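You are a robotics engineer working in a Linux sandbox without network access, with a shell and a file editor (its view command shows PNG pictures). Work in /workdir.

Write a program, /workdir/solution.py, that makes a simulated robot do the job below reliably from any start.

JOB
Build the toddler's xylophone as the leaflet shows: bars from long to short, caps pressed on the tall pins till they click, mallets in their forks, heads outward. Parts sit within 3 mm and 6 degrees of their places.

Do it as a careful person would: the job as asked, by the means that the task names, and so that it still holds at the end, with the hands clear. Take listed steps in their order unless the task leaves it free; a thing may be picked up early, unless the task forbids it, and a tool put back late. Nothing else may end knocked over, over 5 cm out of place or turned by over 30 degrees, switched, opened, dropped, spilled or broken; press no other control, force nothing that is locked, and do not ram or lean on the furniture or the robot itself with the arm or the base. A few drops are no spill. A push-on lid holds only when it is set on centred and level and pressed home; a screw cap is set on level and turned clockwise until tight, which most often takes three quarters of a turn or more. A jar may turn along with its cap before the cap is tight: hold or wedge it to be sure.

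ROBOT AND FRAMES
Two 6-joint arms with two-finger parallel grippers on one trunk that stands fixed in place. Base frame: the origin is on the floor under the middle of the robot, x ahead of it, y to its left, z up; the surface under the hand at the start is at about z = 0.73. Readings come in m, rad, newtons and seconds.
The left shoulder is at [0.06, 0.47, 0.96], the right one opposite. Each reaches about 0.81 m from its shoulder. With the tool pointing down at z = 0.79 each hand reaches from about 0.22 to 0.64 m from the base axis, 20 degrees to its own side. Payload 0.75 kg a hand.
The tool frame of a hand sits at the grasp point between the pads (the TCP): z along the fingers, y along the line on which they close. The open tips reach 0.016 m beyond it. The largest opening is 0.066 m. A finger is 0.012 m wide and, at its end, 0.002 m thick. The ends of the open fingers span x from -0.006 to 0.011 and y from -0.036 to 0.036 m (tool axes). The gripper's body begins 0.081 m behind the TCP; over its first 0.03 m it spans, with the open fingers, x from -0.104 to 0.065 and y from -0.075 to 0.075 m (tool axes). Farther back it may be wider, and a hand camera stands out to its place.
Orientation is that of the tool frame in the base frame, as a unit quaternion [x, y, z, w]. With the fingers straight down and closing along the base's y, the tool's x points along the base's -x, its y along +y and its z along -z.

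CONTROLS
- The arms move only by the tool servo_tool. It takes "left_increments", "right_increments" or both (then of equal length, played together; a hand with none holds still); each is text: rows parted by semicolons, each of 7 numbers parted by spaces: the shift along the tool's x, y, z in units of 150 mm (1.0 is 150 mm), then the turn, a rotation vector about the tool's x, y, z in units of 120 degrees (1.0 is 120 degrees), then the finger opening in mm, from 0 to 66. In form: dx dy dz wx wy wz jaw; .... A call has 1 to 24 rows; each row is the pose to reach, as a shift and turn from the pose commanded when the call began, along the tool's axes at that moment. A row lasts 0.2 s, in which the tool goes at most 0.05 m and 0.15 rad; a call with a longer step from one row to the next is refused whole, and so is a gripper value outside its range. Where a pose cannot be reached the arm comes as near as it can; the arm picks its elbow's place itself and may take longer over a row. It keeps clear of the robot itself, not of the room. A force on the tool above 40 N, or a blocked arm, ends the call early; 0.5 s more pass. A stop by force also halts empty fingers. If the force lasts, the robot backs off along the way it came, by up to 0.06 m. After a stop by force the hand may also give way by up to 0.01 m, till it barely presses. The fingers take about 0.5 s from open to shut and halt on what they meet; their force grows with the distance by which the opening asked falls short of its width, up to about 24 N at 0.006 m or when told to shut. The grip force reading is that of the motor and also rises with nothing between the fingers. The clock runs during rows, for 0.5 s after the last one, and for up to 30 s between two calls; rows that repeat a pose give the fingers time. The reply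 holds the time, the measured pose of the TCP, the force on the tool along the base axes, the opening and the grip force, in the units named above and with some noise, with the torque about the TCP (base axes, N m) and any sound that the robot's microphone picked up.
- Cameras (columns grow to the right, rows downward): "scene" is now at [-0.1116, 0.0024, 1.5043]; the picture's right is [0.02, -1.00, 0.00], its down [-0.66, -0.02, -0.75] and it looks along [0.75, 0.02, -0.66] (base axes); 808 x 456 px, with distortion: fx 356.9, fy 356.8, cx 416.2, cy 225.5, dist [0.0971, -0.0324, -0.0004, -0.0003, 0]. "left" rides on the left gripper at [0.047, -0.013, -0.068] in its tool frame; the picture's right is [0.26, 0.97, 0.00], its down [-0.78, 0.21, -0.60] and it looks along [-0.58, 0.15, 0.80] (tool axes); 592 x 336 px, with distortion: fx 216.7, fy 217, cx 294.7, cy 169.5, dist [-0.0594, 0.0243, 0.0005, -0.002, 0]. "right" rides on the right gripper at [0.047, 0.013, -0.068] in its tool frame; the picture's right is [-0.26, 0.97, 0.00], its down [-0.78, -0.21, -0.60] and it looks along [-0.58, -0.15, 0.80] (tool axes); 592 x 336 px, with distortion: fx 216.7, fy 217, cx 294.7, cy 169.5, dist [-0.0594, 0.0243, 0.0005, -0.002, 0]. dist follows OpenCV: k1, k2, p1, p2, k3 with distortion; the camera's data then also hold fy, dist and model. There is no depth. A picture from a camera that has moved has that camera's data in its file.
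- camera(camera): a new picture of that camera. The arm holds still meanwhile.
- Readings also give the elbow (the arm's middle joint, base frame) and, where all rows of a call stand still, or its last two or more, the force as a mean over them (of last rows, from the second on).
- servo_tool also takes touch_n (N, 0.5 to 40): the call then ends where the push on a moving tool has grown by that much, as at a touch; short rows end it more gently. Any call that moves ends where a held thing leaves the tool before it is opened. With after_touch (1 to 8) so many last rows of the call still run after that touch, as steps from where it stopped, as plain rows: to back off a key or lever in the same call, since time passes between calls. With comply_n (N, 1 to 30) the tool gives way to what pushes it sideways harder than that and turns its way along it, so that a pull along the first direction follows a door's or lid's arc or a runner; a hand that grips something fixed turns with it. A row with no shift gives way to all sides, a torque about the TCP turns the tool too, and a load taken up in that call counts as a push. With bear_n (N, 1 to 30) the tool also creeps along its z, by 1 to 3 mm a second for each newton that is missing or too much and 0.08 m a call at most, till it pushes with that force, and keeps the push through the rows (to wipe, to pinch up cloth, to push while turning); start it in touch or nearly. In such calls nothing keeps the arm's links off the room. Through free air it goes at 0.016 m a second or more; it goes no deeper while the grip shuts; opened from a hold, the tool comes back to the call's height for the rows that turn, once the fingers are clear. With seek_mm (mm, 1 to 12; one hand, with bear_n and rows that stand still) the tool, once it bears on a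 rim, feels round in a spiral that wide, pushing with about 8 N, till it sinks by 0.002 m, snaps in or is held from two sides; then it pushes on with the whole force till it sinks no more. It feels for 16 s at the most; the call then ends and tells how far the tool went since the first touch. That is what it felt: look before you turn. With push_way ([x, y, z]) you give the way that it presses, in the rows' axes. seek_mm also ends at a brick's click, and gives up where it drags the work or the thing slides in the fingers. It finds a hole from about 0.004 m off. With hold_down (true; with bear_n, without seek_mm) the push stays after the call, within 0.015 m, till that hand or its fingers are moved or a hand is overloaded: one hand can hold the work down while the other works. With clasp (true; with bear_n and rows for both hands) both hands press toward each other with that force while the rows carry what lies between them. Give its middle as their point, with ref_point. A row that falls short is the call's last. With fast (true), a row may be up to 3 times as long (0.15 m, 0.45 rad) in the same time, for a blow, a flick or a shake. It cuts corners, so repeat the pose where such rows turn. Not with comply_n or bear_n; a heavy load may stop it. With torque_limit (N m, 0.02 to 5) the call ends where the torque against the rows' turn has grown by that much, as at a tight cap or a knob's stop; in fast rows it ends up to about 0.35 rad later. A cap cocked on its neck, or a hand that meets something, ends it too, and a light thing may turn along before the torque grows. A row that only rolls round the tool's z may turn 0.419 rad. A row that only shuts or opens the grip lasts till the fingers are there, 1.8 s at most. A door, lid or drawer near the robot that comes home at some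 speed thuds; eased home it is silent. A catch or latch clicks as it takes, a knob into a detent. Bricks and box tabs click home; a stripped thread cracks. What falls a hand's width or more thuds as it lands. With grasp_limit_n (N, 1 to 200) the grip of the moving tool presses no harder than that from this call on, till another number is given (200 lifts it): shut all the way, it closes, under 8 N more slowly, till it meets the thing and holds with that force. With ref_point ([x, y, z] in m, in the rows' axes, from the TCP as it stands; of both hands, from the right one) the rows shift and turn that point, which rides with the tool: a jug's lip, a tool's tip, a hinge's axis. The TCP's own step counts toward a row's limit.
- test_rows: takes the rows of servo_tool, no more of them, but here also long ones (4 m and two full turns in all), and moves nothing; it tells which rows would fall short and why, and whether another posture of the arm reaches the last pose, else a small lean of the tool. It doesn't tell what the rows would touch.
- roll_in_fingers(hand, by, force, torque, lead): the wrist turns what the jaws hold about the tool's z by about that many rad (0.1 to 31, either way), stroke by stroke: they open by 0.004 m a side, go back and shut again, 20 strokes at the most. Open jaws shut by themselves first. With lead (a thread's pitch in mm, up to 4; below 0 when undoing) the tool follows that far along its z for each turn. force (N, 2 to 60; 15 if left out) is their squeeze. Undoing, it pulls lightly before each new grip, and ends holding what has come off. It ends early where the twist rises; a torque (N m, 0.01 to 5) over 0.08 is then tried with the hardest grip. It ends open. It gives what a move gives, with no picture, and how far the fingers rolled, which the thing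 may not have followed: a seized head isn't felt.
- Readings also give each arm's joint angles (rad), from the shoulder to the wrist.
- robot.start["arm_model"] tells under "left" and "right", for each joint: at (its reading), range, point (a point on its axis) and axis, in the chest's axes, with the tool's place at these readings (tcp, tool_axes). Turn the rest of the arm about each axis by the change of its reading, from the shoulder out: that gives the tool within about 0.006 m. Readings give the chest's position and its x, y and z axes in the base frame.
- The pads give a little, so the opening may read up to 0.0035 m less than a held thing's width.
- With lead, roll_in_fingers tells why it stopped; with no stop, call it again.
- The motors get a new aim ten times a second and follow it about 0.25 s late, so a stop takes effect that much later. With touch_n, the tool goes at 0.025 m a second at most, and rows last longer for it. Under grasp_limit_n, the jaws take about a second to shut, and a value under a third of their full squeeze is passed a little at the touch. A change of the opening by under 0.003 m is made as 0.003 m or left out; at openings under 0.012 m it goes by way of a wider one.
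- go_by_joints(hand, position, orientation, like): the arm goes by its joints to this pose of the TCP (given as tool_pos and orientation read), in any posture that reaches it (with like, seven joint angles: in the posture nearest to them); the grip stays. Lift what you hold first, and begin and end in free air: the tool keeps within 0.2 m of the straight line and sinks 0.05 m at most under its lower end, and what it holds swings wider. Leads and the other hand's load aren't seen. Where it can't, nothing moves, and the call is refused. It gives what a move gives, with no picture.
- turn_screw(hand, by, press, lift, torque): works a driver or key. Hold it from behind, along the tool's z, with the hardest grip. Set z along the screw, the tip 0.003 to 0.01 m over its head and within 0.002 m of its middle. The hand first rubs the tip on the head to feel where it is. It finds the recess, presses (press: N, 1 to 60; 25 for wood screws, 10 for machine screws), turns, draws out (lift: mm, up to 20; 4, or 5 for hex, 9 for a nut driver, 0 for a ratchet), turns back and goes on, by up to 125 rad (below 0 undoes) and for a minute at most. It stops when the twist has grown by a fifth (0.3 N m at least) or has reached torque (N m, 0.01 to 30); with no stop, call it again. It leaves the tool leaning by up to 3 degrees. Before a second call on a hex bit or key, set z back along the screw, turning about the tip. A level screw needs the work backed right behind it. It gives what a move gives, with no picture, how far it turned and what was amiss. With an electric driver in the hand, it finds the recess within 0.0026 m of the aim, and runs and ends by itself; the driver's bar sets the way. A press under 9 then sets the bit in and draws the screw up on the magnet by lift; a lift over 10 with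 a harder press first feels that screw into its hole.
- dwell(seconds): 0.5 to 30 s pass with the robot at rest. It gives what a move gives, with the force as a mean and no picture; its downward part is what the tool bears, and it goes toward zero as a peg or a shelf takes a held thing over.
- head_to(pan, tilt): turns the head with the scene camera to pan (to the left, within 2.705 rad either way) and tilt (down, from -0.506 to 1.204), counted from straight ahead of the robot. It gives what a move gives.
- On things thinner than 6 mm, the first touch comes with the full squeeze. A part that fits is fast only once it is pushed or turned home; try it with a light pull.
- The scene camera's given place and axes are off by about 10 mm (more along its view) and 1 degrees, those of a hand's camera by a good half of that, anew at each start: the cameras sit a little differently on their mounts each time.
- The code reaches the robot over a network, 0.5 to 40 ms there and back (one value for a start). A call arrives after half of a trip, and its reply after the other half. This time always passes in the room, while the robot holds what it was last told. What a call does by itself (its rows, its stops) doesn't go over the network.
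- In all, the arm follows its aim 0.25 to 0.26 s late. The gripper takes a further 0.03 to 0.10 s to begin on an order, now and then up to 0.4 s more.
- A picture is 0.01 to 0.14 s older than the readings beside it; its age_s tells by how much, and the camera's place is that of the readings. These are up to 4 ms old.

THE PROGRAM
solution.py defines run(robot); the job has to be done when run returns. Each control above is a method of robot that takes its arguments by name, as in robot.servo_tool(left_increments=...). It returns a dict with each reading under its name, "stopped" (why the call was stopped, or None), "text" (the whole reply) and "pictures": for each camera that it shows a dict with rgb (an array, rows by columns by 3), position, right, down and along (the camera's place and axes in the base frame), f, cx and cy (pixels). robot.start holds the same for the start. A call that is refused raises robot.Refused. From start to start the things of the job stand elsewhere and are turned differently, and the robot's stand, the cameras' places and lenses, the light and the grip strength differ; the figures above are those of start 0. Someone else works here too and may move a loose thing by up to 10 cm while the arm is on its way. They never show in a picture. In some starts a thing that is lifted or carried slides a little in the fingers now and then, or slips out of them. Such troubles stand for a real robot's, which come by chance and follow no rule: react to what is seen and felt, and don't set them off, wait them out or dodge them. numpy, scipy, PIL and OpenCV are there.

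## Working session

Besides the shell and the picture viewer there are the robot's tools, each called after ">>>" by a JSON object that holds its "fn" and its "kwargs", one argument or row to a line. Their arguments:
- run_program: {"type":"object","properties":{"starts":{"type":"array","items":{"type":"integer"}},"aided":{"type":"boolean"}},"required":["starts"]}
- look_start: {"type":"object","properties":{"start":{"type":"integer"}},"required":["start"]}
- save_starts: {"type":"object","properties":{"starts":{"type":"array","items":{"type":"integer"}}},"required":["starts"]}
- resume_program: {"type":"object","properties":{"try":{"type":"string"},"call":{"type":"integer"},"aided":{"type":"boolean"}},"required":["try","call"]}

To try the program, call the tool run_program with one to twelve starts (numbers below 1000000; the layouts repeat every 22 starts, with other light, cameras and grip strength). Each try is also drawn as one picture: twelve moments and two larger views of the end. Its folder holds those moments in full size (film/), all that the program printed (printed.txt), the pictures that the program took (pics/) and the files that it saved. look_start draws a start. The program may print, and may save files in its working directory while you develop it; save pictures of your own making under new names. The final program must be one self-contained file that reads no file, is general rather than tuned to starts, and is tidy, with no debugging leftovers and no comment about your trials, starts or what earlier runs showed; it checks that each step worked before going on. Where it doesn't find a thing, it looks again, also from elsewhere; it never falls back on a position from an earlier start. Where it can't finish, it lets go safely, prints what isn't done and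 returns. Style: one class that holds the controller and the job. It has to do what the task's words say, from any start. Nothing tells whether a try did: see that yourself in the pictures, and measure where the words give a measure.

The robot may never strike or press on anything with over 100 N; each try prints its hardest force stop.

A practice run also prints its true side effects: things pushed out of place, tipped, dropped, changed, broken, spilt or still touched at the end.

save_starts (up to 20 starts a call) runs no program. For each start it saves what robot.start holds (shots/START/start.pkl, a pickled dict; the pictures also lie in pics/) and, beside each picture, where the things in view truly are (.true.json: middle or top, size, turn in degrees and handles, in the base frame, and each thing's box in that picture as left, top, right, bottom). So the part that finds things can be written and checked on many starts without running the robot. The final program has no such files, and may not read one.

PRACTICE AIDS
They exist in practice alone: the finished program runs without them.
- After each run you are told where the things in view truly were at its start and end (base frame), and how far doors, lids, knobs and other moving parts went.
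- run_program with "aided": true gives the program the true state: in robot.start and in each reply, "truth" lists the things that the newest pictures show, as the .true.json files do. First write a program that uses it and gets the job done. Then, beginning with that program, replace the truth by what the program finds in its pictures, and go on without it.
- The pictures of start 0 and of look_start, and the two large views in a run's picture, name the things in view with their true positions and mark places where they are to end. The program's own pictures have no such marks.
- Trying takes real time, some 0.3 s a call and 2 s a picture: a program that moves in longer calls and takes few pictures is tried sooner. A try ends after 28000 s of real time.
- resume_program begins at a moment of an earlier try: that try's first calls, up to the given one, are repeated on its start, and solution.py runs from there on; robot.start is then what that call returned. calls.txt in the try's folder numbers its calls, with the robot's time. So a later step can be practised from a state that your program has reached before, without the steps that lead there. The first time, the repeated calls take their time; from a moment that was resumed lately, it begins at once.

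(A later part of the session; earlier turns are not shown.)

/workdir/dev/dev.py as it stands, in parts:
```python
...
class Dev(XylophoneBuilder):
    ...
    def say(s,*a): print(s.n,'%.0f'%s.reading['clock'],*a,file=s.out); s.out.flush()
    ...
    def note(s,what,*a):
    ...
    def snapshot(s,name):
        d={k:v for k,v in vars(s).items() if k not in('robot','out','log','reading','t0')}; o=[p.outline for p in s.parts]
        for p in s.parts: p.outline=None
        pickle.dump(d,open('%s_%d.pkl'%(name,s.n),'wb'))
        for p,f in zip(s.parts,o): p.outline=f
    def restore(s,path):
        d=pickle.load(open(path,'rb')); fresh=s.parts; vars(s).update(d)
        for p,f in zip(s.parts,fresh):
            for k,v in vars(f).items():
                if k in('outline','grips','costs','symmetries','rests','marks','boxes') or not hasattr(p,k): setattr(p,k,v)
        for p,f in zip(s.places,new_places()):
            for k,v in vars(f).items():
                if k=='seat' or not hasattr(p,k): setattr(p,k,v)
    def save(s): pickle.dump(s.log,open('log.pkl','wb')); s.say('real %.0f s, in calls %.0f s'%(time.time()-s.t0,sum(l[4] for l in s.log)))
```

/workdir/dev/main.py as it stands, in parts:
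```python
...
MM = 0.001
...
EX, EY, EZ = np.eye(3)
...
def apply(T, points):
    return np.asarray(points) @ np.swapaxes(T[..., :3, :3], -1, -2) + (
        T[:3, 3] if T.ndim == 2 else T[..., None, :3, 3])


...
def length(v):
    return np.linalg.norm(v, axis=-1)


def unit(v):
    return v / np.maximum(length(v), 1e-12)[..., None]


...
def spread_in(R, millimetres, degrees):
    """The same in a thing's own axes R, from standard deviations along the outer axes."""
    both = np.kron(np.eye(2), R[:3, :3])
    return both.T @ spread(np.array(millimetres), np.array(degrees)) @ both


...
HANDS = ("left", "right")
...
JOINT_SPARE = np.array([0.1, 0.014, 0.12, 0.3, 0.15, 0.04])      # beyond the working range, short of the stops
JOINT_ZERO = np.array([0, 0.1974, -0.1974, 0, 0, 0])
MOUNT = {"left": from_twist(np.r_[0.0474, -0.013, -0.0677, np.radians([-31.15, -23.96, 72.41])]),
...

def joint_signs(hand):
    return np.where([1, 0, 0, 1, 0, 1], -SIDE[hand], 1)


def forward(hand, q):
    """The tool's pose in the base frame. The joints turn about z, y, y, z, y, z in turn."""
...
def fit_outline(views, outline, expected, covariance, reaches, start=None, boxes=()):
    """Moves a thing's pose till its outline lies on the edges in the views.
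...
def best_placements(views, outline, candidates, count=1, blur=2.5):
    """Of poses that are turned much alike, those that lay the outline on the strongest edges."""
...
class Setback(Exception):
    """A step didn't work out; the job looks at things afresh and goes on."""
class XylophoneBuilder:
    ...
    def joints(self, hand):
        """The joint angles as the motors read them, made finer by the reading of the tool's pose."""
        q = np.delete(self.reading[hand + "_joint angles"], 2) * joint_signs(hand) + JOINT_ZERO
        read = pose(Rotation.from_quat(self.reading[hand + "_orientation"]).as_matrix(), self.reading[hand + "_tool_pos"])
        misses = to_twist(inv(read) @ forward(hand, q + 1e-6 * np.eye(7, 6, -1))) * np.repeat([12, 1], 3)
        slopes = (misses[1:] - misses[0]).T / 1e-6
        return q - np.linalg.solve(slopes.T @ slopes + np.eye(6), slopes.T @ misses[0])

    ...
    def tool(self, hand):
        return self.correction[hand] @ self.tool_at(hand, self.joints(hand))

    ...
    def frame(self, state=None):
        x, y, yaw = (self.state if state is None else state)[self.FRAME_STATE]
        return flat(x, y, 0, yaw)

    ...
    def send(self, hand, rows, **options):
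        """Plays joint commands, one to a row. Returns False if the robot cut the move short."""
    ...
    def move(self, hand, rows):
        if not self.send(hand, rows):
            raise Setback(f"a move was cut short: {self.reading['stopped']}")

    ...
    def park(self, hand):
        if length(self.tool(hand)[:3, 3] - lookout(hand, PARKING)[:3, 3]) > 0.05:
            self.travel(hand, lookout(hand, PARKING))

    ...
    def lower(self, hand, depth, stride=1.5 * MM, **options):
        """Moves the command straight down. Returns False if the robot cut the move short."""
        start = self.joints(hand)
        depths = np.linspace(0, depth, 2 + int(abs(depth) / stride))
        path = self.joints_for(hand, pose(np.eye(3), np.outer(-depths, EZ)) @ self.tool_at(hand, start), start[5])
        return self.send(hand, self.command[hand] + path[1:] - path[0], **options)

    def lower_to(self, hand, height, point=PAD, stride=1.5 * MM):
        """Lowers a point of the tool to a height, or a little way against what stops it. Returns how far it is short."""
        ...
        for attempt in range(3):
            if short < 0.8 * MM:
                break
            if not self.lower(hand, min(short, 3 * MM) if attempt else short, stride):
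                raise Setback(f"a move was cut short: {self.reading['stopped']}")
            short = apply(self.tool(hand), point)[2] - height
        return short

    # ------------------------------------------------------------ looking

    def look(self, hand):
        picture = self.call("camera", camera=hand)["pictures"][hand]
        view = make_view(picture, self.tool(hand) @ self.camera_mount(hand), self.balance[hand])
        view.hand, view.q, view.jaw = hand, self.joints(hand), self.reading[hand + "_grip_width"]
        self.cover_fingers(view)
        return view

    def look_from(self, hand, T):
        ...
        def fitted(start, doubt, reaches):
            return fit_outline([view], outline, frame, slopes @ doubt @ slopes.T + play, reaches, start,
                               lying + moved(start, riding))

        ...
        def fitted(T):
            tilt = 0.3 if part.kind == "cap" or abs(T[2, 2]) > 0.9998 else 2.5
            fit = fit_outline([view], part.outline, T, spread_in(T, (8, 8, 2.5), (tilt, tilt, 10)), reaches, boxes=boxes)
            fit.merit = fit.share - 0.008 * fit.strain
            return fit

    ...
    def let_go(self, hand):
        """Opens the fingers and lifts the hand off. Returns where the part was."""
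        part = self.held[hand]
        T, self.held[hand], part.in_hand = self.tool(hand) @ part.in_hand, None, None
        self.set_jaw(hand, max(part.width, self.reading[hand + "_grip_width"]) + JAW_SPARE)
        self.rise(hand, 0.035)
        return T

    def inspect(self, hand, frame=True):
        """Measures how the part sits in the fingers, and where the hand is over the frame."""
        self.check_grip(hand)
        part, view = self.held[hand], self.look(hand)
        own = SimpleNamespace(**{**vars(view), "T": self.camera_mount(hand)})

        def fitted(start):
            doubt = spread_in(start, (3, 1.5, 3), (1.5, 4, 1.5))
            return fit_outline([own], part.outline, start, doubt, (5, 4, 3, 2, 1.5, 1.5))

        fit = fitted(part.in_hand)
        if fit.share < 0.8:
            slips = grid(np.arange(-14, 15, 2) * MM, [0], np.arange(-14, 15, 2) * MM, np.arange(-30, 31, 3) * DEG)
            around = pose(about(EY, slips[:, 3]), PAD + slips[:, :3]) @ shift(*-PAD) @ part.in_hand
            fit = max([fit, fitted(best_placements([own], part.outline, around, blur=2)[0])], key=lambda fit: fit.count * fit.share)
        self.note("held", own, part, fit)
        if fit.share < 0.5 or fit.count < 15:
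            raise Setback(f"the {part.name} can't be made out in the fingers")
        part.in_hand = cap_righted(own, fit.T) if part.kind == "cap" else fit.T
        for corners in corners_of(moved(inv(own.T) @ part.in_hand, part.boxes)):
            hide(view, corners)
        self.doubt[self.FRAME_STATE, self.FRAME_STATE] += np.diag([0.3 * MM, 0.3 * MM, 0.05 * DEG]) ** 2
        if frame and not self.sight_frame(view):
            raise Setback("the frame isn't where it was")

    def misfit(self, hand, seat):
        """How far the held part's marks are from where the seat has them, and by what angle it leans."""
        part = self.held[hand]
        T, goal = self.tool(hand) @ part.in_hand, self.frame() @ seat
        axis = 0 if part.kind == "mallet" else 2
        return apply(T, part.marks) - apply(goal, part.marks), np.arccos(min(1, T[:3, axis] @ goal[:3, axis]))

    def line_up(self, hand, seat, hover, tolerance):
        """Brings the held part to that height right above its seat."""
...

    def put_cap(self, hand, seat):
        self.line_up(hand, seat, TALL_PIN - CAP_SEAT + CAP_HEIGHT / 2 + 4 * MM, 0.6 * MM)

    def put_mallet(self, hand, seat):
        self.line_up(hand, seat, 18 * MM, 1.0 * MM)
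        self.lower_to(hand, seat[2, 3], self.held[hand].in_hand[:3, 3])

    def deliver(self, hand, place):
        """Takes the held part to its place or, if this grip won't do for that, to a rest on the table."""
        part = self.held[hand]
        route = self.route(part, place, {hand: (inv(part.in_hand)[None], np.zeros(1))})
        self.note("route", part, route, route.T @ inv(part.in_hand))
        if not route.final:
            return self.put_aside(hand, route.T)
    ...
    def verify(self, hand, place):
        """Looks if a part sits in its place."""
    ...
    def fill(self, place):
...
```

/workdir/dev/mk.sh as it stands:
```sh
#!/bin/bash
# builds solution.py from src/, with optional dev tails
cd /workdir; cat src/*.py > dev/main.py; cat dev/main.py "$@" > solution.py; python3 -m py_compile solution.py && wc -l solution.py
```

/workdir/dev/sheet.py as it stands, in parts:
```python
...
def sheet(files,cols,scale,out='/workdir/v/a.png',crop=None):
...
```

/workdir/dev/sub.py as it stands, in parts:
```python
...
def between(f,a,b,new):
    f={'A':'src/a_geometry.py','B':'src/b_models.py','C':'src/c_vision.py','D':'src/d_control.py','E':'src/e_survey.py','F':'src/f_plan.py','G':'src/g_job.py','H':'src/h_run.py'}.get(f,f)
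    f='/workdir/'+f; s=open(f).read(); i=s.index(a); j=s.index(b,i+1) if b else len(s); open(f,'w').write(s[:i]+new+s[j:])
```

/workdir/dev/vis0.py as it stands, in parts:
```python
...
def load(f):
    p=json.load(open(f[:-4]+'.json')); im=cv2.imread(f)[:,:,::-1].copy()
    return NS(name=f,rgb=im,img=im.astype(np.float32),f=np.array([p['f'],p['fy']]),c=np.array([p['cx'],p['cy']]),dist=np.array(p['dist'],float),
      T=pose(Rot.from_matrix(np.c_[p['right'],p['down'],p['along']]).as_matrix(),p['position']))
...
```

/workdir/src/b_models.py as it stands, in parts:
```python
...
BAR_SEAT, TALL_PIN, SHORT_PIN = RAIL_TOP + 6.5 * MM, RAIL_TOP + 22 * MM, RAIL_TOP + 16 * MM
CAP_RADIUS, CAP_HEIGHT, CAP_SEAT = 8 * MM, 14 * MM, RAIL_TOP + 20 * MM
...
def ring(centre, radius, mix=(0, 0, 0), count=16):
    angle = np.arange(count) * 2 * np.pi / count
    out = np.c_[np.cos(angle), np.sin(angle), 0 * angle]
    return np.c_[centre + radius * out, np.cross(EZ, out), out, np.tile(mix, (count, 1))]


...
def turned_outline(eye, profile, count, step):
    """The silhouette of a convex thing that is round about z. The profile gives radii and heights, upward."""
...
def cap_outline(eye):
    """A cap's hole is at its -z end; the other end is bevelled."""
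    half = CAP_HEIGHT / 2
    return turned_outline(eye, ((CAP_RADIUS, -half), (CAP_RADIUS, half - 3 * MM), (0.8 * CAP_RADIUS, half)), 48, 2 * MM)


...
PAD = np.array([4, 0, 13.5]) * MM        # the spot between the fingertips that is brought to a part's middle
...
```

View /workdir/v/a.png

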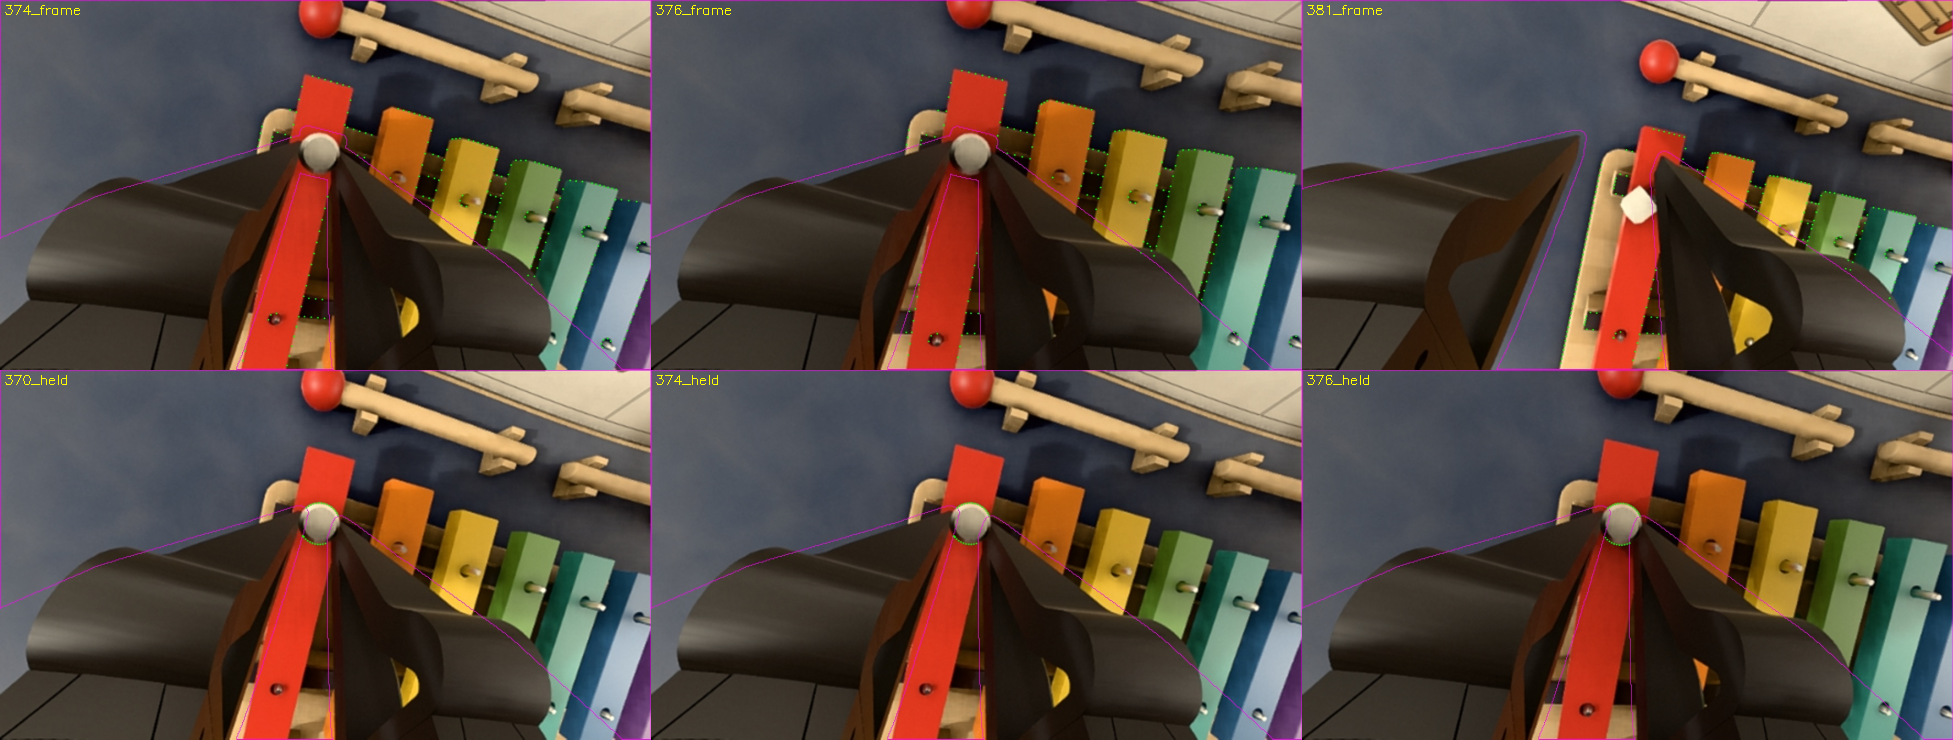

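```bash
cd /workdir; cat > dev/t20.py <<'E'
import sys,pickle; sys.path.insert(0,'dev')
from main import *
np.set_printoptions(linewidth=200,suppress=True,precision=2)
log=pickle.load(open(sys.argv[1]+'/log.pkl','rb')); h=sys.argv[2]
def jac(h,q):
    T=forward(h,q); J=[]
    for k in range(6):
        d=np.zeros(6); d[k]=1e-6; U=forward(h,q+d)
        J.append(np.r_[U[:3,3]-T[:3,3],Rotation.from_matrix(U[:3,:3]@T[:3,:3].T).as_rotvec()]/1e-6)
    return np.array(J).T
class S(XylophoneBuilder):
    def __init__(s): pass
s=S()
for (c,k,r,_,t),(_,_,_,cmd,_) in zip(log,log[1:]):
    if c!='servo_tool' or h+'_increments' not in k: continue
    s.reading=r; q=s.joints(h)
    print((cmd[h]-q)*1000,-jac(h,q).T@np.r_[r[h+'_contact_force'],r[h+'_torque']],r[h+'_contact_force'],r[h+'_tool_pos'])
print(jac(h,q))
E
python3 dev/t20.py runs/015_start0 left
```

```text
[ -1.26 -18.55  12.04   3.9  -17.96   3.26] [-0.2   0.38  0.17 -0.05 -0.04  0.  ] [0.1, 0.3, 0.7] [0.58, 0.1076, 0.8192]
[  0.08 -20.75  11.97   5.67 -15.3    2.84] [-0.05  0.55  0.34 -0.05  0.03  0.01] [0.2, -0.1, 0.9] [0.5793, 0.1065, 0.8158]
[  0.29 -21.88  12.78   6.83 -14.67   0.54] [-0.44  0.19 -0.19 -0.05 -0.29  0.01] [-0.7, 1.3, 0.7] [0.5792, 0.1061, 0.8133]
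[  0.2  -19.69  13.14   7.97 -15.03  -2.13] [0.75 0.39 0.43 0.09 0.25 0.02] [0.1, -1.6, 0.4] [0.5794, 0.1058, 0.8127]
[  0.06 -16.46  11.87   6.27 -12.84   1.  ] [ 0.23  1.61  1.08 -0.18  0.28 -0.02] [0.5, -0.8, 2.4] [0.5799, 0.1055, 0.8125]
[  0.92 -13.4   12.74   3.98 -16.7    0.05] [ 0.67  2.44  0.85 -0.08 -0.16  0.  ] [-2.9, 0.7, 4.5] [0.58, 0.1054, 0.8127]
[  0.93 -11.27  13.36   2.08 -14.14  -1.06] [-0.69  3.14  1.25 -0.44 -0.24 -0.02] [-1.4, 2.3, 5.6] [0.5808, 0.1047, 0.8125]
[  1.3   -8.74  14.36  -0.09 -15.92  -1.89] [-0.25  4.74  1.57 -0.41 -0.52  0.02] [-4.4, 3.5, 8.8] [0.5812, 0.1045, 0.8125]
[  1.43  -8.42  20.33   1.64 -19.58  -4.76] [-1.09  5.23  1.85 -0.65 -0.61  0.03] [-3.5, 4.4, 9.6] [0.582, 0.1037, 0.8125]
[  1.34  -6.01  21.56   2.24 -20.11  -6.52] [ 0.2   5.32  2.17 -0.47 -0.21 -0.02] [-3.7, 2.2, 9.4] [0.5824, 0.1033, 0.8124]
[  1.72  -4.69  24.21   1.6  -20.26  -6.74] [-0.39  5.9   2.62 -0.71 -0.14 -0.06] [-2.5, 2.5, 10.2] [0.583, 0.1025, 0.8122]
[  1.16  -2.09  24.26  -0.05 -18.37  -7.68] [-0.62  6.15  2.86 -0.8  -0.09 -0.06] [-1.8, 2.4, 10.5] [0.5838, 0.1023, 0.8121]
[  1.13   0.76  24.51  -1.63 -16.3   -6.81] [-0.71  6.48  2.93 -0.8  -0.15 -0.02] [-2.3, 2.9, 11.1] [0.5845, 0.1017, 0.8122]
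[  1.05   3.45  25.03  -2.02 -17.02  -4.72] [ 0.07  7.89  3.36 -0.77 -0.25 -0.04] [-4.6, 3.0, 13.8] [0.5849, 0.1015, 0.8121]
[  1.63   5.47  26.14  -3.63 -19.82  -5.  ] [-0.13  9.37  3.38 -0.91 -0.78 -0.08] [-7.8, 5.7, 17.1] [0.5851, 0.1013, 0.8117]
[  1.67   8.28  27.16  -4.03 -22.67  -2.04] [ 0.39  9.44  3.91 -0.88 -0.38 -0.08] [-6.2, 3.5, 16.7] [0.5854, 0.1013, 0.8117]
[  1.14  -3.27  28.11  -9.53 -13.96   1.26] [ 0.03  7.63  3.47 -0.84 -0.05 -0.05] [-3.6, 2.4, 13.0] [0.5859, 0.1015, 0.8116]
[  0.35 -12.65  21.65  -1.92  -8.43   2.16] [-0.33  5.47  2.91 -0.71  0.21 -0.02] [-0.3, 0.7, 8.9] [0.5834, 0.1026, 0.8031]
[  0.47 -54.81   9.13   7.38 -13.44   0.62] [ 0.33 -0.63 -0.51  0.17 -0.13  0.03] [-1.1, 0.1, -0.9] [0.5827, 0.1032, 0.8301]
[[ 0.37 -0.1  -0.2   0.11 -0.09  0.  ]
 [ 0.52  0.09  0.18  0.08  0.17  0.  ]
 [ 0.   -0.63 -0.36  0.07 -0.06  0.  ]
 [ 0.    0.67  0.67  0.7   0.7   0.54]
 [ 0.    0.75  0.75 -0.63  0.54  0.02]
 [ 1.   -0.    0.   -0.33  0.46 -0.84]]
```

```bash
cd /workdir; cat > dev/x7.py <<'E'
def jac(h,q):
    T=forward(h,q); J=[]
    for k in range(6):
        d=np.zeros(6); d[k]=1e-6; U=forward(h,q+d)
        J.append(np.r_[U[:3,3]-T[:3,3],Rotation.from_matrix(U[:3,:3]@T[:3,:3].T).as_rotvec()]/1e-6)
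    return np.array(J).T
def run(robot):
    s=Dev(robot)
    try:
        s.restore('/workdir/runs/014_start0/cap_362.pkl'); h='left'; part=s.held[h]; seat=s.places[8].seat
        def st(tag):
            r=s.reading; s.say(tag,'miss',s.misfit(h,seat)[0][0]*1000,'F',np.array(r.get(h+'_mean force',r[h+'_contact_force'])),np.array(r[h+'_torque'])*10,'lead',(s.command[h]-s.joints(h))*1000,r.get('heard'))
        s.inspect(h); s.inspect(h); st('start')
        s.line_up(h,seat,TALL_PIN-CAP_SEAT+CAP_HEIGHT/2+2*MM,0.6*MM); st('lined')
        s.lower(h,11*MM); st('in'); s.inspect(h); st('  seen')
        K=np.array([280,280,250,85,70,70]); base=s.command[h].copy(); q0=s.joints(h)
        for f in range(3,37,3):
            q=s.joints(h); goal=base+q-q0+jac(h,q)[:3].T@(-f*EZ)/K
            ok=s.send(h,[goal]*3); st('push %d'%f)
            if f%6==0: s.inspect(h); st('  seen')
            if not ok or s.reading.get('heard'): break
        s.inspect(h); st('  seen')
        s.send(h,np.linspace(s.command[h],base+s.joints(h)-q0,4)[[1,2,3,3,3]]); st('relax')
        s.let_go(h); part.seat=seat; s.places[8].part=part; s.verify(h,s.places[8])
    finally: s.save()
E
dev/mk.sh dev/dev.py dev/x7.py
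```

```text
1633 solution.py
```

>>> {"fn": "resume_program", "kwargs": {
  "try": "014_start0",
  "call": 362
}}

```text
start 0: the program ran to its end; ended at 636 s after 23 calls; force stops 0; side effects: none; picture: runs/017_start0/film.png
truly, at the start (base frame, m): xylophone frame middle [0.521, -0.035, 0.766], turned -90.0 degrees; red tone bar middle [0.595, -0.326, 0.744], turned -88.0 degrees; orange tone bar middle [0.595, 0.2, 0.744], turned -93.0 degrees; yellow tone bar middle [0.575, 0.417, 0.744], turned 69.0 degrees; green tone bar middle [0.595, -0.382, 0.744], turned -91.0 degrees; teal tone bar middle [0.595, -0.27, 0.744], turned -88.0 degrees; blue tone bar middle [0.485, 0.322, 0.744], turned -69.0 degrees; purple tone bar middle [0.611, -0.467, 0.744], turned 119.0 degrees; pink tone bar middle [0.697, 0.343, 0.744], turned -98.0 degrees; xylophone mallet middle [0.676, 0.062, 0.755], turned 90.0 degrees; xylophone mallet middle [0.675, -0.133, 0.755], turned -90.0 degrees; pin cap middle [0.683, 0.271, 0.746], turned 70.0 degrees; pin cap middle [0.391, -0.404, 0.746], turned -65.0 degrees; pin cap middle [0.395, 0.183, 0.746], turned 4.0 degrees; pin cap middle [0.37, -0.296, 0.737], turned -21.0 degrees; pin cap middle [0.396, 0.224, 0.746], turned -126.0 degrees
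truly, at the end (base frame, m): xylophone frame middle [0.521, -0.035, 0.766], turned -90.0 degrees; red tone bar middle [0.55, 0.12, 0.778], turned -90.0 degrees; orange tone bar middle [0.55, 0.074, 0.778], turned -90.0 degrees; yellow tone bar middle [0.549, 0.031, 0.778], turned -90.0 degrees; green tone bar middle [0.55, -0.014, 0.778], turned -90.0 degrees; teal tone bar middle [0.551, -0.058, 0.778], turned -90.0 degrees; blue tone bar middle [0.551, -0.101, 0.778], turned 90.0 degrees; purple tone bar middle [0.551, -0.146, 0.778], turned 90.0 degrees; pink tone bar middle [0.55, -0.19, 0.778], turned 90.0 degrees; xylophone mallet middle [0.676, 0.062, 0.755], turned 90.0 degrees; xylophone mallet middle [0.676, -0.133, 0.755], turned -90.0 degrees; pin cap middle [0.594, 0.119, 0.792], turned 102.0 degrees; pin cap middle [0.391, -0.404, 0.746], turned -65.0 degrees; pin cap middle [0.395, 0.183, 0.746], turned 4.0 degrees; pin cap middle [0.37, -0.296, 0.737], turned -21.0 degrees; pin cap middle [0.396, 0.224, 0.746], turned -126.0 degrees
```

```bash
cd /workdir; cat runs/017_start0/o.txt | cut -c1-200 | grep -v "  frame"; python3 dev/t20.py runs/017_start0 left | tail -22 | cut -c1-160
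```

```text
363 611   held d [ 1.4  0.  -2.5] [-0.  -0.3 -0. ] 1.00 30
364 611   held d [ 0.1 -0.  -0.1] [-0.   0.1 -0. ] 1.00 30
364 611 start miss [-0.5  0.  15.4] F [0.  0.7 0.5] [ 0.1  0.5 -0.2] lead [ -1.9 -18.7  10.9   4.4 -17.1   2.2] None
366 614   held d [-0.   0.   0.1] [-0. -0. -0.] 1.00 30
371 623   held d [ 0.1 -0.  -0.2] [-0.1  0.2 -0. ] 1.00 30
371 623   lined [-0.2  0.3 10.9] 0.3
371 623 lined miss [-0.2  0.3 10.9] F [-0.4 -0.1  1.4] [0.5 0.  0.3] lead [ -2.6 -20.2  14.8   3.5 -16.3   1.3] None
372 626 in miss [-0.  -0.6  1. ] F [0.  0.  1.5] [0.5 0.  0.3] lead [ -1.6 -19.3  16.2   2.8 -15.9  -3.1] None
373 626   held d [-3.5  1.1  9.2] [0.6 4.5 0.3] 0.97 31
373 626   seen miss [ 2.2 -1.3 -9. ] F [0.  0.  1.5] [0.5 0.  0.3] lead [ -1.6 -19.3  16.2   2.8 -15.9  -3.1] None
374 627 push 3 miss [ 2.3 -1.4 -9.3] F [0.  1.8 5. ] [ 0.2 -0.5 -0.1] lead [ -1.8 -13.   20.    0.7 -12.3  -0.9] None
375 628 push 6 miss [ 2.6 -1.4 -9.4] F [0.3 0.3 8.5] [ 0.1 -0.1 -0.3] lead [-1.2 -6.  23.7 -5.7 -9.4  0.1] None
376 628   held d [-0.6  0.3  1.3] [0.6 1.6 0.3] 1.00 33
376 628   seen miss [  2.8  -1.6 -10.8] F [0.3 0.3 8.5] [ 0.1 -0.1 -0.3] lead [-1.2 -6.  23.7 -5.7 -9.4  0.1] None
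377 629 push 9 miss [  3.1  -1.6 -11. ] F [-0.1  0.1 12.3] [ 0.1 -0.6  0.7] lead [-1.4  0.8 27.  -8.6 -6.   0.8] None
378 630 push 12 miss [  2.9  -1.7 -11.1] F [-1.1  2.1 14.3] [-0.7 -2.  -0.2] lead [-1.5  6.9 35.  -5.  -9.2 -9.2] None
379 630   held d [-0.2  0.1  0.3] [0.4 0.2 0.2] 1.00 33
379 630   seen miss [  2.9  -1.6 -11.4] F [-1.1  2.1 14.3] [-0.7 -2.  -0.2] lead [-1.5  6.9 35.  -5.  -9.2 -9.2] None
380 632 KEY heard snap
380 632 push 15 miss [  2.7  -1.1 -12.5] F [-0.4  1.8 16.6] [-0.7 -2.  -0.1] lead [ -1.5  12.   38.9 -10.2  -7.3  -2. ] snap
381 632   held d [0. 0. 0.] [ 0.4 -0.   0.2] 1.00 34
381 632   seen miss [  2.8  -1.  -12.3] F [-0.4  1.8 16.6] [-0.7 -2.  -0.1] lead [ -1.5  12.   38.9 -10.2  -7.3  -2. ] snap
382 634 relax miss [  3.   -1.  -12.3] F [-1.2  1.4  7.4] [ 1.  -0.4  0.7] lead [ -1.7 -17.9  12.4   0.1 -11.   -0.4] None
385 636   verify cap [ 0.  -0.1  0.3] 1.00 58
385 636 real 50 s, in calls 48 s
[ -1.53 -49.31   9.6    4.95 -12.44   4.14] [1.05 0.04 0.89 0.11 0.81 0.  ] [2.5, -3.8, -0.9] [0.5763, 0.111, 0.8185]
[ -3.05 -19.62  12.86   8.72 -11.02  -1.21] [-0.02  0.61  0.32 -0.02  0.01  0.05] [-0.1, 0.0, 1.0] [0.581, 0.1068, 0.816]
[ -5.46 -23.28  26.9   11.35 -18.7   -9.68] [ 0.24  0.75  0.65 -0.06  0.25 -0.03] [0.8, -1.0, 1.0] [0.5831, 0.1077, 0.8181]
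[ -3.35 -19.05  14.81   8.5  -17.08  -2.07] [-0.47  0.53  0.22 -0.16 -0.1  -0.03] [0.3, 0.7, 1.0] [0.5796, 0.1085, 0.8159]
[ -2.62 -20.22  14.83   3.54 -16.33   1.27] [ 0.17  0.81  0.4  -0.07  0.01 -0.  ] [-0.4, -0.1, 1.4] [0.5801, 0.1083, 0.8156]
[ -1.57 -19.34  16.16   2.78 -15.93  -3.06] [-0.03  0.91  0.5  -0.13  0.03 -0.  ] [0.0, 0.0, 1.5] [0.5802, 0.1071, 0.8056]
[ -1.8  -12.97  20.01   0.66 -12.32  -0.88] [-0.66  4.06  2.05 -0.58  0.08 -0.02] [-0.3, 1.5, 6.7] [0.5802, 0.1071, 0.8053]
[-1.22 -6.04 23.73 -5.66 -9.43  0.07] [ 0.5   5.58  3.02 -0.53  0.43 -0.03] [-1.0, -0.2, 9.0] [0.5804, 0.107, 0.8052]
[-1.4   0.8  27.02 -8.6  -5.99  0.82] [-0.39  7.28  4.35 -0.9   0.73  0.05] [1.3, -0.3, 11.2] [0.5806, 0.107, 0.8049]
[-1.48  6.88 35.01 -4.97 -9.19 -9.16] [-1.13  9.04  4.46 -1.18  0.19  0.03] [-1.7, 3.4, 14.9] [0.5805, 0.1069, 0.8048]
[ -1.52  11.98  38.91 -10.16  -7.31  -1.95] [-0.89 11.02  6.02 -1.41  0.72  0.03] [-0.1, 1.8, 17.5] [0.5804, 0.1073, 0.8037]
[ -1.72 -17.92  12.38   0.1  -11.01  -0.39] [-0.04  5.11  2.67 -0.6   0.19  0.  ] [-0.8, 0.5, 8.4] [0.5805, 0.1073, 0.8037]
[ -1.71 -19.08  11.11   0.74 -12.67  -0.44] [-0.3   0.89  0.5  -0.2   0.06 -0.05] [0.4, 0.4, 1.4] [0.5799, 0.1079, 0.8024]
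[ -1.45 -42.39 -17.     0.16  -3.46  11.94] [ 0.   -1.3  -0.76  0.17 -0.12  0.03] [-0.2, 0.1, -2.1] [0.5767, 0.111, 0.8289]
[[ 0.36 -0.1  -0.21  0.11 -0.09  0.  ]
 [ 0.52  0.09  0.18  0.08  0.17  0.  ]
 [ 0.   -0.62 -0.36  0.07 -0.05  0.  ]
 [-0.    0.67  0.67  0.7   0.71  0.53]
 [ 0.    0.75  0.75 -0.62  0.53  0.04]
 [ 1.   -0.    0.   -0.36  0.47 -0.85]]
```

```bash
cd /workdir; ls runs/017_start0/d | tr '\n' ' '; python3 - <<'E'
import cv2,glob,sys,numpy as np
sys.path.insert(0,'dev'); from sheet import sheet
F=['runs/017_start0/d/%s.jpg'%n for n in('371_held','373_held','381_held','385_verify')]
sheet([cv2.imread(f)[190:450,470:700] for f in F],4,2)
E
```

```text
363_frame.jpg 363_held.jpg 364_frame.jpg 364_held.jpg 366_frame.jpg 366_held.jpg 371_frame.jpg 371_held.jpg 373_frame.jpg 373_held.jpg 376_frame.jpg 376_held.jpg 379_frame.jpg 379_held.jpg 381_frame.jpg 381_held.jpg 385_frame.jpg 385_verify.jpg 
```

View /workdir/v/a.png

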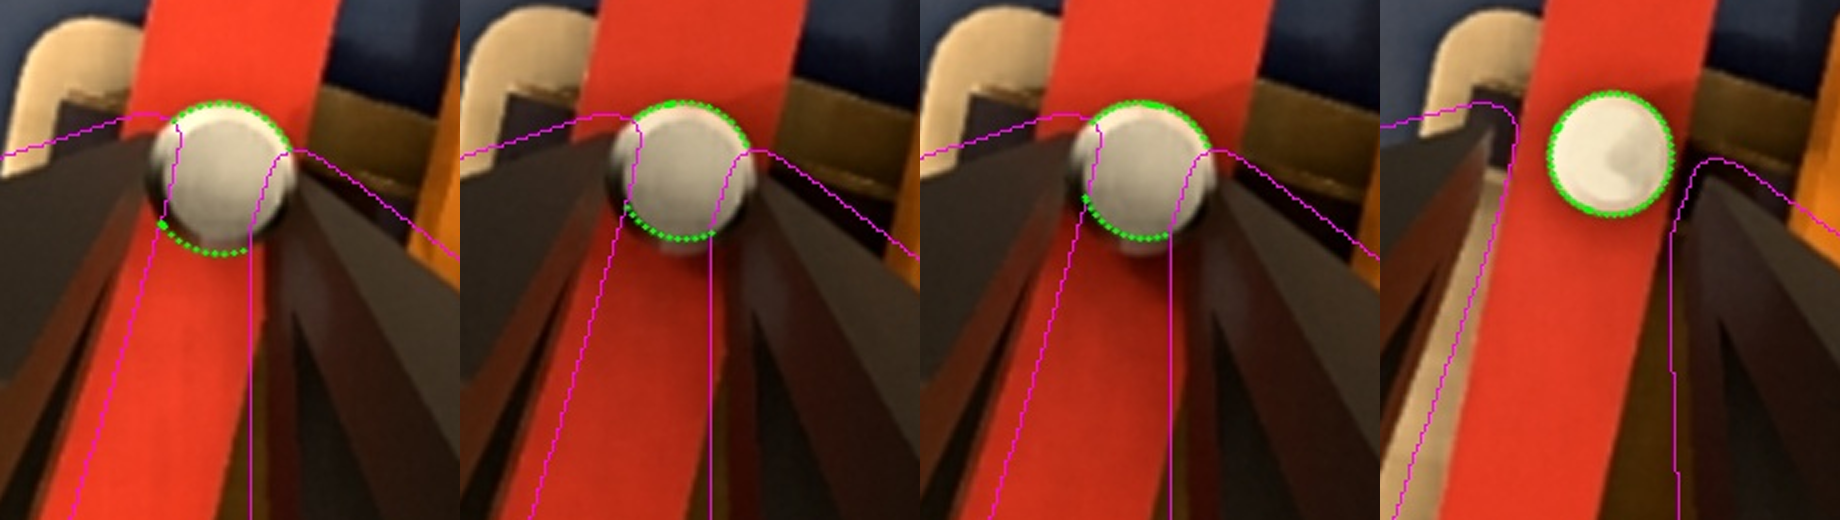

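```bash
cd /workdir; python3 - <<'E'
import sys; sys.path.insert(0,'dev'); from sub import *
sub('B','''    return turned_outline(eye, ((CAP_RADIUS, -half), (CAP_RADIUS, half - 3 * MM), (0.8 * CAP_RADIUS, half)), 48, 2 * MM)
''','''    rows = turned_outline(eye, ((CAP_RADIUS, -half), (CAP_RADIUS, half - 3 * MM), (0.8 * CAP_RADIUS, half)), 48, 2 * MM)
    close_above = length(eye) < 0.1 and unit(eye)[2] > 0.94
    return np.vstack([rows, ring(half * EZ, 0.8 * CAP_RADIUS, count=24)]) if close_above else rows
''')
sub('A','''def joint_signs(hand):''','''def joint_signs(hand):''')
sub('A','''JOINT_ZERO =''','''JOINT_STIFFNESS = np.array([280, 280, 250, 85, 70, 70])          # N m per rad
JOINT_ZERO =''')
sub('D','''    # ------------------------------------------------------------ looking
''','''    def press(self, hand, forces):
        """Presses straight down with these forces in turn, till something snaps home. Tells whether it did.

        The joints are soft, so each is commanded ahead by as much as its share of the force bends it.
        """
        start = self.joints(hand)
        lead, snapped = self.command[hand] - start, False
        levers = (apply(forward(hand, start + 1e-6 * np.eye(6)), [PAD])[:, 0, 2] - apply(forward(hand, start), PAD)[2]) / 1e-6
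        for force in forces:
            goal = self.joints(hand) + lead - force * levers / JOINT_STIFFNESS
            whole = self.send(hand, np.linspace(self.command[hand], goal, 4)[[1, 2, 3, 3]])
            snapped = any(sound in str(self.reading.get("heard")) for sound in ("snap", "click"))
            self.note("press", force, self.reading[hand + "_contact_force"], (self.joints(hand) - start) @ levers * 1000)
            if snapped or not whole or self.reading[hand + "_contact_force"][2] > 32 or (self.joints(hand) - start) @ levers < -9 * MM:
                break
        if whole:
            self.move(hand, np.linspace(self.command[hand], self.joints(hand) + lead + 4 * levers / JOINT_STIFFNESS, 4)[[1, 2, 3, 3]])
        return snapped

    # ------------------------------------------------------------ looking
''')
sub('G','''        def fitted(start):
            doubt = spread_in(start, (3, 1.5, 3), (1.5, 4, 1.5))
            return fit_outline([own], part.outline, start, doubt, (5, 4, 3, 2, 1.5, 1.5))

        fit = fitted(part.in_hand)
        if fit.share < 0.8:
''','''        def fitted(start, reaches=(2, 1.5, 1.5, 1.5)):
            return fit_outline([own], part.outline, start, spread_in(start, (3, 1.5, 3), (1.5, 4, 1.5)), reaches)

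        def agreement(fit):
            return fit.count * fit.share

        fit = fitted(part.in_hand)
        if fit.share < 0.85:
''')
sub('G','''            fit = max([fit, fitted(best_placements([own], part.outline, around, blur=2)[0])], key=lambda fit: fit.count * fit.share)
''','''            best = best_placements([own], part.outline, around, blur=1.5)[0]
            fit = max(fit, fitted(part.in_hand, (5, 4, 3, 2, 1.5, 1.5)), fitted(best, (3, 2, 1.5, 1.5)), key=agreement)
''')
between('G','    def put_cap','    def put_mallet','''    def put_cap(self, hand, seat):
        part, on_tip = self.held[hand], TALL_PIN + CAP_HEIGHT / 2
        for _ in range(4):
            self.line_up(hand, seat, on_tip + 2 * MM - CAP_SEAT, 0.6 * MM)
            middle = part.in_hand[:3, 3]
            self.lower(hand, apply(self.tool(hand), middle)[2] - on_tip + 5.5 * MM)
            self.note("entered", (apply(self.tool(hand), middle) - (self.frame() @ seat)[:3, 3]) * 1000)
            if apply(self.tool(hand), middle)[2] < on_tip - 2.5 * MM:
                self.lower_to(hand, CAP_SEAT + 2 * MM, middle)
                return self.press(hand, (12, 18, 24, 30))
        raise Setback("the cap doesn't find its pin")

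''')
E
cat > dev/x8.py <<'E'
def run(robot):
    s=Dev(robot)
    try:
        s.restore('/workdir/runs/014_start0/cap_362.pkl')
        for place in s.places[8:]:
            if place.name=='the left mallet': s.snapshot('caps')
            s.fill(place); s.say('DONE' if place.done else 'FAILED',place.name)
            if not place.done: break
        for h in HANDS: s.park(h)
    finally: s.save()
E
dev/mk.sh dev/dev.py dev/x8.py
```

```text
1652 solution.py
```

>>> {"fn": "resume_program", "kwargs": {
  "try": "014_start0",
  "call": 362
}}

```text
start 0: the program crashed; ended at 769 s after 97 calls; force stops 0; side effects: wx cap is still touched; picture: runs/018_start0/film.png
truly, at the start (base frame, m): xylophone frame middle [0.521, -0.035, 0.766], turned -90.0 degrees; red tone bar middle [0.595, -0.326, 0.744], turned -88.0 degrees; orange tone bar middle [0.595, 0.2, 0.744], turned -93.0 degrees; yellow tone bar middle [0.575, 0.417, 0.744], turned 69.0 degrees; green tone bar middle [0.595, -0.382, 0.744], turned -91.0 degrees; teal tone bar middle [0.595, -0.27, 0.744], turned -88.0 degrees; blue tone bar middle [0.485, 0.322, 0.744], turned -69.0 degrees; purple tone bar middle [0.611, -0.467, 0.744], turned 119.0 degrees; pink tone bar middle [0.697, 0.343, 0.744], turned -98.0 degrees; xylophone mallet middle [0.676, 0.062, 0.755], turned 90.0 degrees; xylophone mallet middle [0.675, -0.133, 0.755], turned -90.0 degrees; pin cap middle [0.683, 0.271, 0.746], turned 70.0 degrees; pin cap middle [0.391, -0.404, 0.746], turned -65.0 degrees; pin cap middle [0.395, 0.183, 0.746], turned 4.0 degrees; pin cap middle [0.37, -0.296, 0.737], turned -21.0 degrees; pin cap middle [0.396, 0.224, 0.746], turned -126.0 degrees
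truly, at the end (base frame, m): xylophone frame middle [0.521, -0.035, 0.766], turned -90.0 degrees; red tone bar middle [0.549, 0.119, 0.778], turned -90.0 degrees; orange tone bar middle [0.55, 0.074, 0.778], turned -90.0 degrees; yellow tone bar middle [0.549, 0.031, 0.778], turned -90.0 degrees; green tone bar middle [0.55, -0.014, 0.778], turned -90.0 degrees; teal tone bar middle [0.551, -0.058, 0.778], turned -90.0 degrees; blue tone bar middle [0.551, -0.101, 0.778], turned 90.0 degrees; purple tone bar middle [0.551, -0.146, 0.778], turned 90.0 degrees; pink tone bar middle [0.55, -0.19, 0.778], turned 90.0 degrees; xylophone mallet middle [0.676, 0.062, 0.755], turned 90.0 degrees; xylophone mallet middle [0.676, -0.133, 0.755], turned -90.0 degrees; pin cap middle [0.594, 0.119, 0.792], turned 102.0 degrees; pin cap middle [0.391, -0.404, 0.746], turned -65.0 degrees; pin cap middle [0.589, 0.031, 0.792], turned -57.0 degrees; pin cap middle [0.37, -0.296, 0.737], turned -21.0 degrees; pin cap middle [0.592, 0.075, 0.792], turned 131.0 degrees
the green bar's cap: the cap has shifted in the fingers
Traceback (most recent call last):
  File "solution.py", line 1649, in run
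    s.fill(place); s.say('DONE' if place.done else 'FAILED',place.name)
    ~~~~~~^^^^^^^
  File "solution.py", line 1577, in fill
    self.deliver(hand, place)
    ~~~~~~~~~~~~^^^^^^^^^^^^^
  File "solution.py", line 1541, in deliver
    return self.put_aside(hand, route.T)
           ~~~~~~~~~~~~~~^^^^^^^^^^^^^^^
  File "solution.py", line 1502, in put_aside
    self.land(hand, shift(z=8 * MM) @ T @ inv(part.in_hand))
    ~~~~~~~~~^^^^^^^^^^^^^^^^^^^^^^^^^^^^^^^^^^^^^^^^^^^^^^^
  File "solution.py", line 1005, in land
    self.move(hand, aim + np.outer([0.7, 1, 1, 0.7, 0.45, 0.25, 0.1, 0, 0], swing))
    ~~~~~~~~~^^^^^^^^^^^^^^^^^^^^^^^^^^^^^^^^^^^^^^^^^^^^^^^^^^^^^^^^^^^^^^^^^^^^^^
  File "solution.py", line 918, in move
    if not self.send(hand, rows):
           ~~~~~~~~~^^^^^^^^^^^^
  File "solution.py", line 908, in send
    reply = self.call("servo_tool", **{hand + "_increments": text}, fast=fast, **options)
  File "solution.py", line 1606, in call
    t=time.time(); r=super().call(c,**k); s.n+=1
                     ~~~~~~~~~~~~^^^^^^^
  File "solution.py", line 894, in call
    reply = getattr(self.robot, control)(**arguments)
Refused: row 1 steps farther than a row can; nothing moved
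```

```bash
cd /workdir; cat runs/018_start0/o.txt | cut -c1-150 | grep -v "  frame"
```

```text
362 611 route cap left final cost 0.00 [580.  117.6  64.3] az 0 tilt 30 xz 0.50 lee 0.28
364 613   held d [ 1.3  0.1 -2. ] [0.1 2.8 0.1] 1.00 39
368 620   held d [ 0.2  0.  -0.1] [0.  1.7 0. ] 0.98 42
368 620   lined [ 0.4  0.1 12.1] 1.7
369 622 entered [ 0.3 -0.1  4. ]
371 625 press 12 [4.6, -1.8, 10.5] -2.4474635456560416
372 626 KEY heard snap
372 626 press 18 [0.1, 0.7, 17.8] -3.5468016528922446
376 630   verify cap [0.  0.1 0.6] 1.00 48
376 630 DONE the red bar's cap
376 630 route cap left final cost 0.12 [393.6 212.3  16.7] az 90 tilt 30 xz 0.50 lee 0.38
378 634   check cap [393.2 223.    9.4  -0.1  -0.    0. ] d [-0.5  0.5  2.4] 1.00 58
382 640   check cap [392.9 223.    9.2  -0.1  -0.    0. ] d [-0.2  0.  -0.2] 1.00 58
384 643   gripped w 15.0 short -2.1 [ 1.  -0.   2.7]
385 644 route cap left final cost 1.47 [582.2  76.2  60.7] az -15 tilt 30 xz 0.50 lee 0.22
387 648   held d [-0.9 -0.3  2.2] [0.1 2.4 0. ] 0.95 42
392 658   held d [-0.1  0.   0.1] [0.  0.1 0. ] 1.00 44
392 658   lined [ 0.5  0.3 12. ] 0.2
393 660 entered [-0.1 -0.1  3.1]
395 662 press 12 [-1.3, 0.8, 13.2] -2.2352921319562116
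396 663 press 18 [1.9, -0.7, 17.9] -2.3833912398951123
397 665 KEY heard snap
397 665 press 24 [3.2, -3.2, 21.0] -4.185896860442195
401 669   verify cap [-0.   0.3  0.3] 1.00 58
401 669 DONE the orange bar's cap
401 669 route cap left final cost 0.33 [382.4 176.4  15.8] az 30 tilt 35 xz 0.57 lee 0.52
403 672   check cap [392.5 181.9   8.9  -0.    0.    3. ] d [ 0.5 -0.   1.9] 1.00 52
407 678   check cap [392.6 182.    9.    0.   -0.    3. ] d [0.1 0.1 0.1] 1.00 58
409 681   gripped w 14.7 short 0.5 [-0.8  0.  -1.1]
410 683 route cap left final cost 0.14 [577.   36.1  62.1] az -30 tilt 35 xz 0.57 lee 0.21
412 686   held d [-1.2 -0.3  1.6] [-0.3  0.2 -0.2] 0.96 27
416 693   held d [-0.1  0.   0.1] [-0.1 -0.1 -0.1] 1.00 29
416 693   lined [ 0.4 -0.1 11.4] 0.1
417 695 entered [-0.2  0.1  3.2]
419 697 press 12 [6.0, -3.0, 10.5] -1.7663579330846984
420 698 KEY heard snap
420 698 press 18 [5.5, -3.9, 15.5] -2.8972161041948463
424 702   verify cap [-0.1  0.2  0.1] 1.00 51
424 702 DONE the yellow bar's cap
424 702 route cap left rest [ 280.    0.   -2.   -0.    0. -150.] cost 2.94 [360.6  84.   11.5] az -0 tilt 25 xz 0.42 lee 0.39
426 706   check cap [369.2  80.6  -1.1  -0.    0.1  -3. ] d [-0.8 -3.3  0.9] 1.00 58
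430 713   check cap [368.9  80.5  -0.9  -0.    0.1  -6.1] d [-0.3 -0.1  0.2] 1.00 58
432 716   gripped w 15.0 short -0.9 [-1.5 -0.   0.3]
433 717 route cap left rest [ 280.    0.   -2.   -0.    0. -150.] cost 1.53 [289.1   5.3  10.7] az -150 tilt 25 xz 0.42 lee 0.30
436 724   held d [ 0.1 -0.5  1.4] [0.1 0.4 0. ] 0.90 27
442 732 route cap right final cost 0.52 [283.4 -12.4   6.8] az 105 tilt 35 xz 0.57 lee 0.27
445 742   check cap [ 280.5    0.    -1.8   -0.1   -0.  -147. ] d [-0.   1.8  0.2] 0.95 54
449 748   check cap [ 280.6   -0.5   -1.1   -0.2   -0.1 -150. ] d [ 0.1 -0.5  0.8] 0.97 56
451 751   gripped w 15.0 short -0.7 [2.2 0.  1. ]
452 752 route cap right final cost 0.39 [579.2 -18.7  62.1] az 30 tilt 35 xz 0.57 lee 0.15
455 760   held d [1.  0.1 1.2] [0.8 0.8 0.6] 0.91 40
455 760 route cap right rest [ 420.  -260.     8.   100.8  -41.8  100.8] cost 3.50 [ 412.9 -253.2   18.1] az -44 tilt 56 xz -0.83 lee 0.39
458 768   held d [-1.7  0.3  2.8] [-0.5  3.  -0.3] 0.96 26
458 768 real 211 s, in calls 204 s
```

```bash
cd /workdir; python3 - <<'E'
import cv2,glob,sys,numpy as np
sys.path.insert(0,'dev'); from sheet import sheet
F=['runs/018_start0/d/%s.jpg'%n for n in('412_held','436_held','449_check','455_held','458_held')]
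sheet([cv2.imread(f)[190:450,470:700] for f in F],5,1.7)
E
```

```text
(no output)
```

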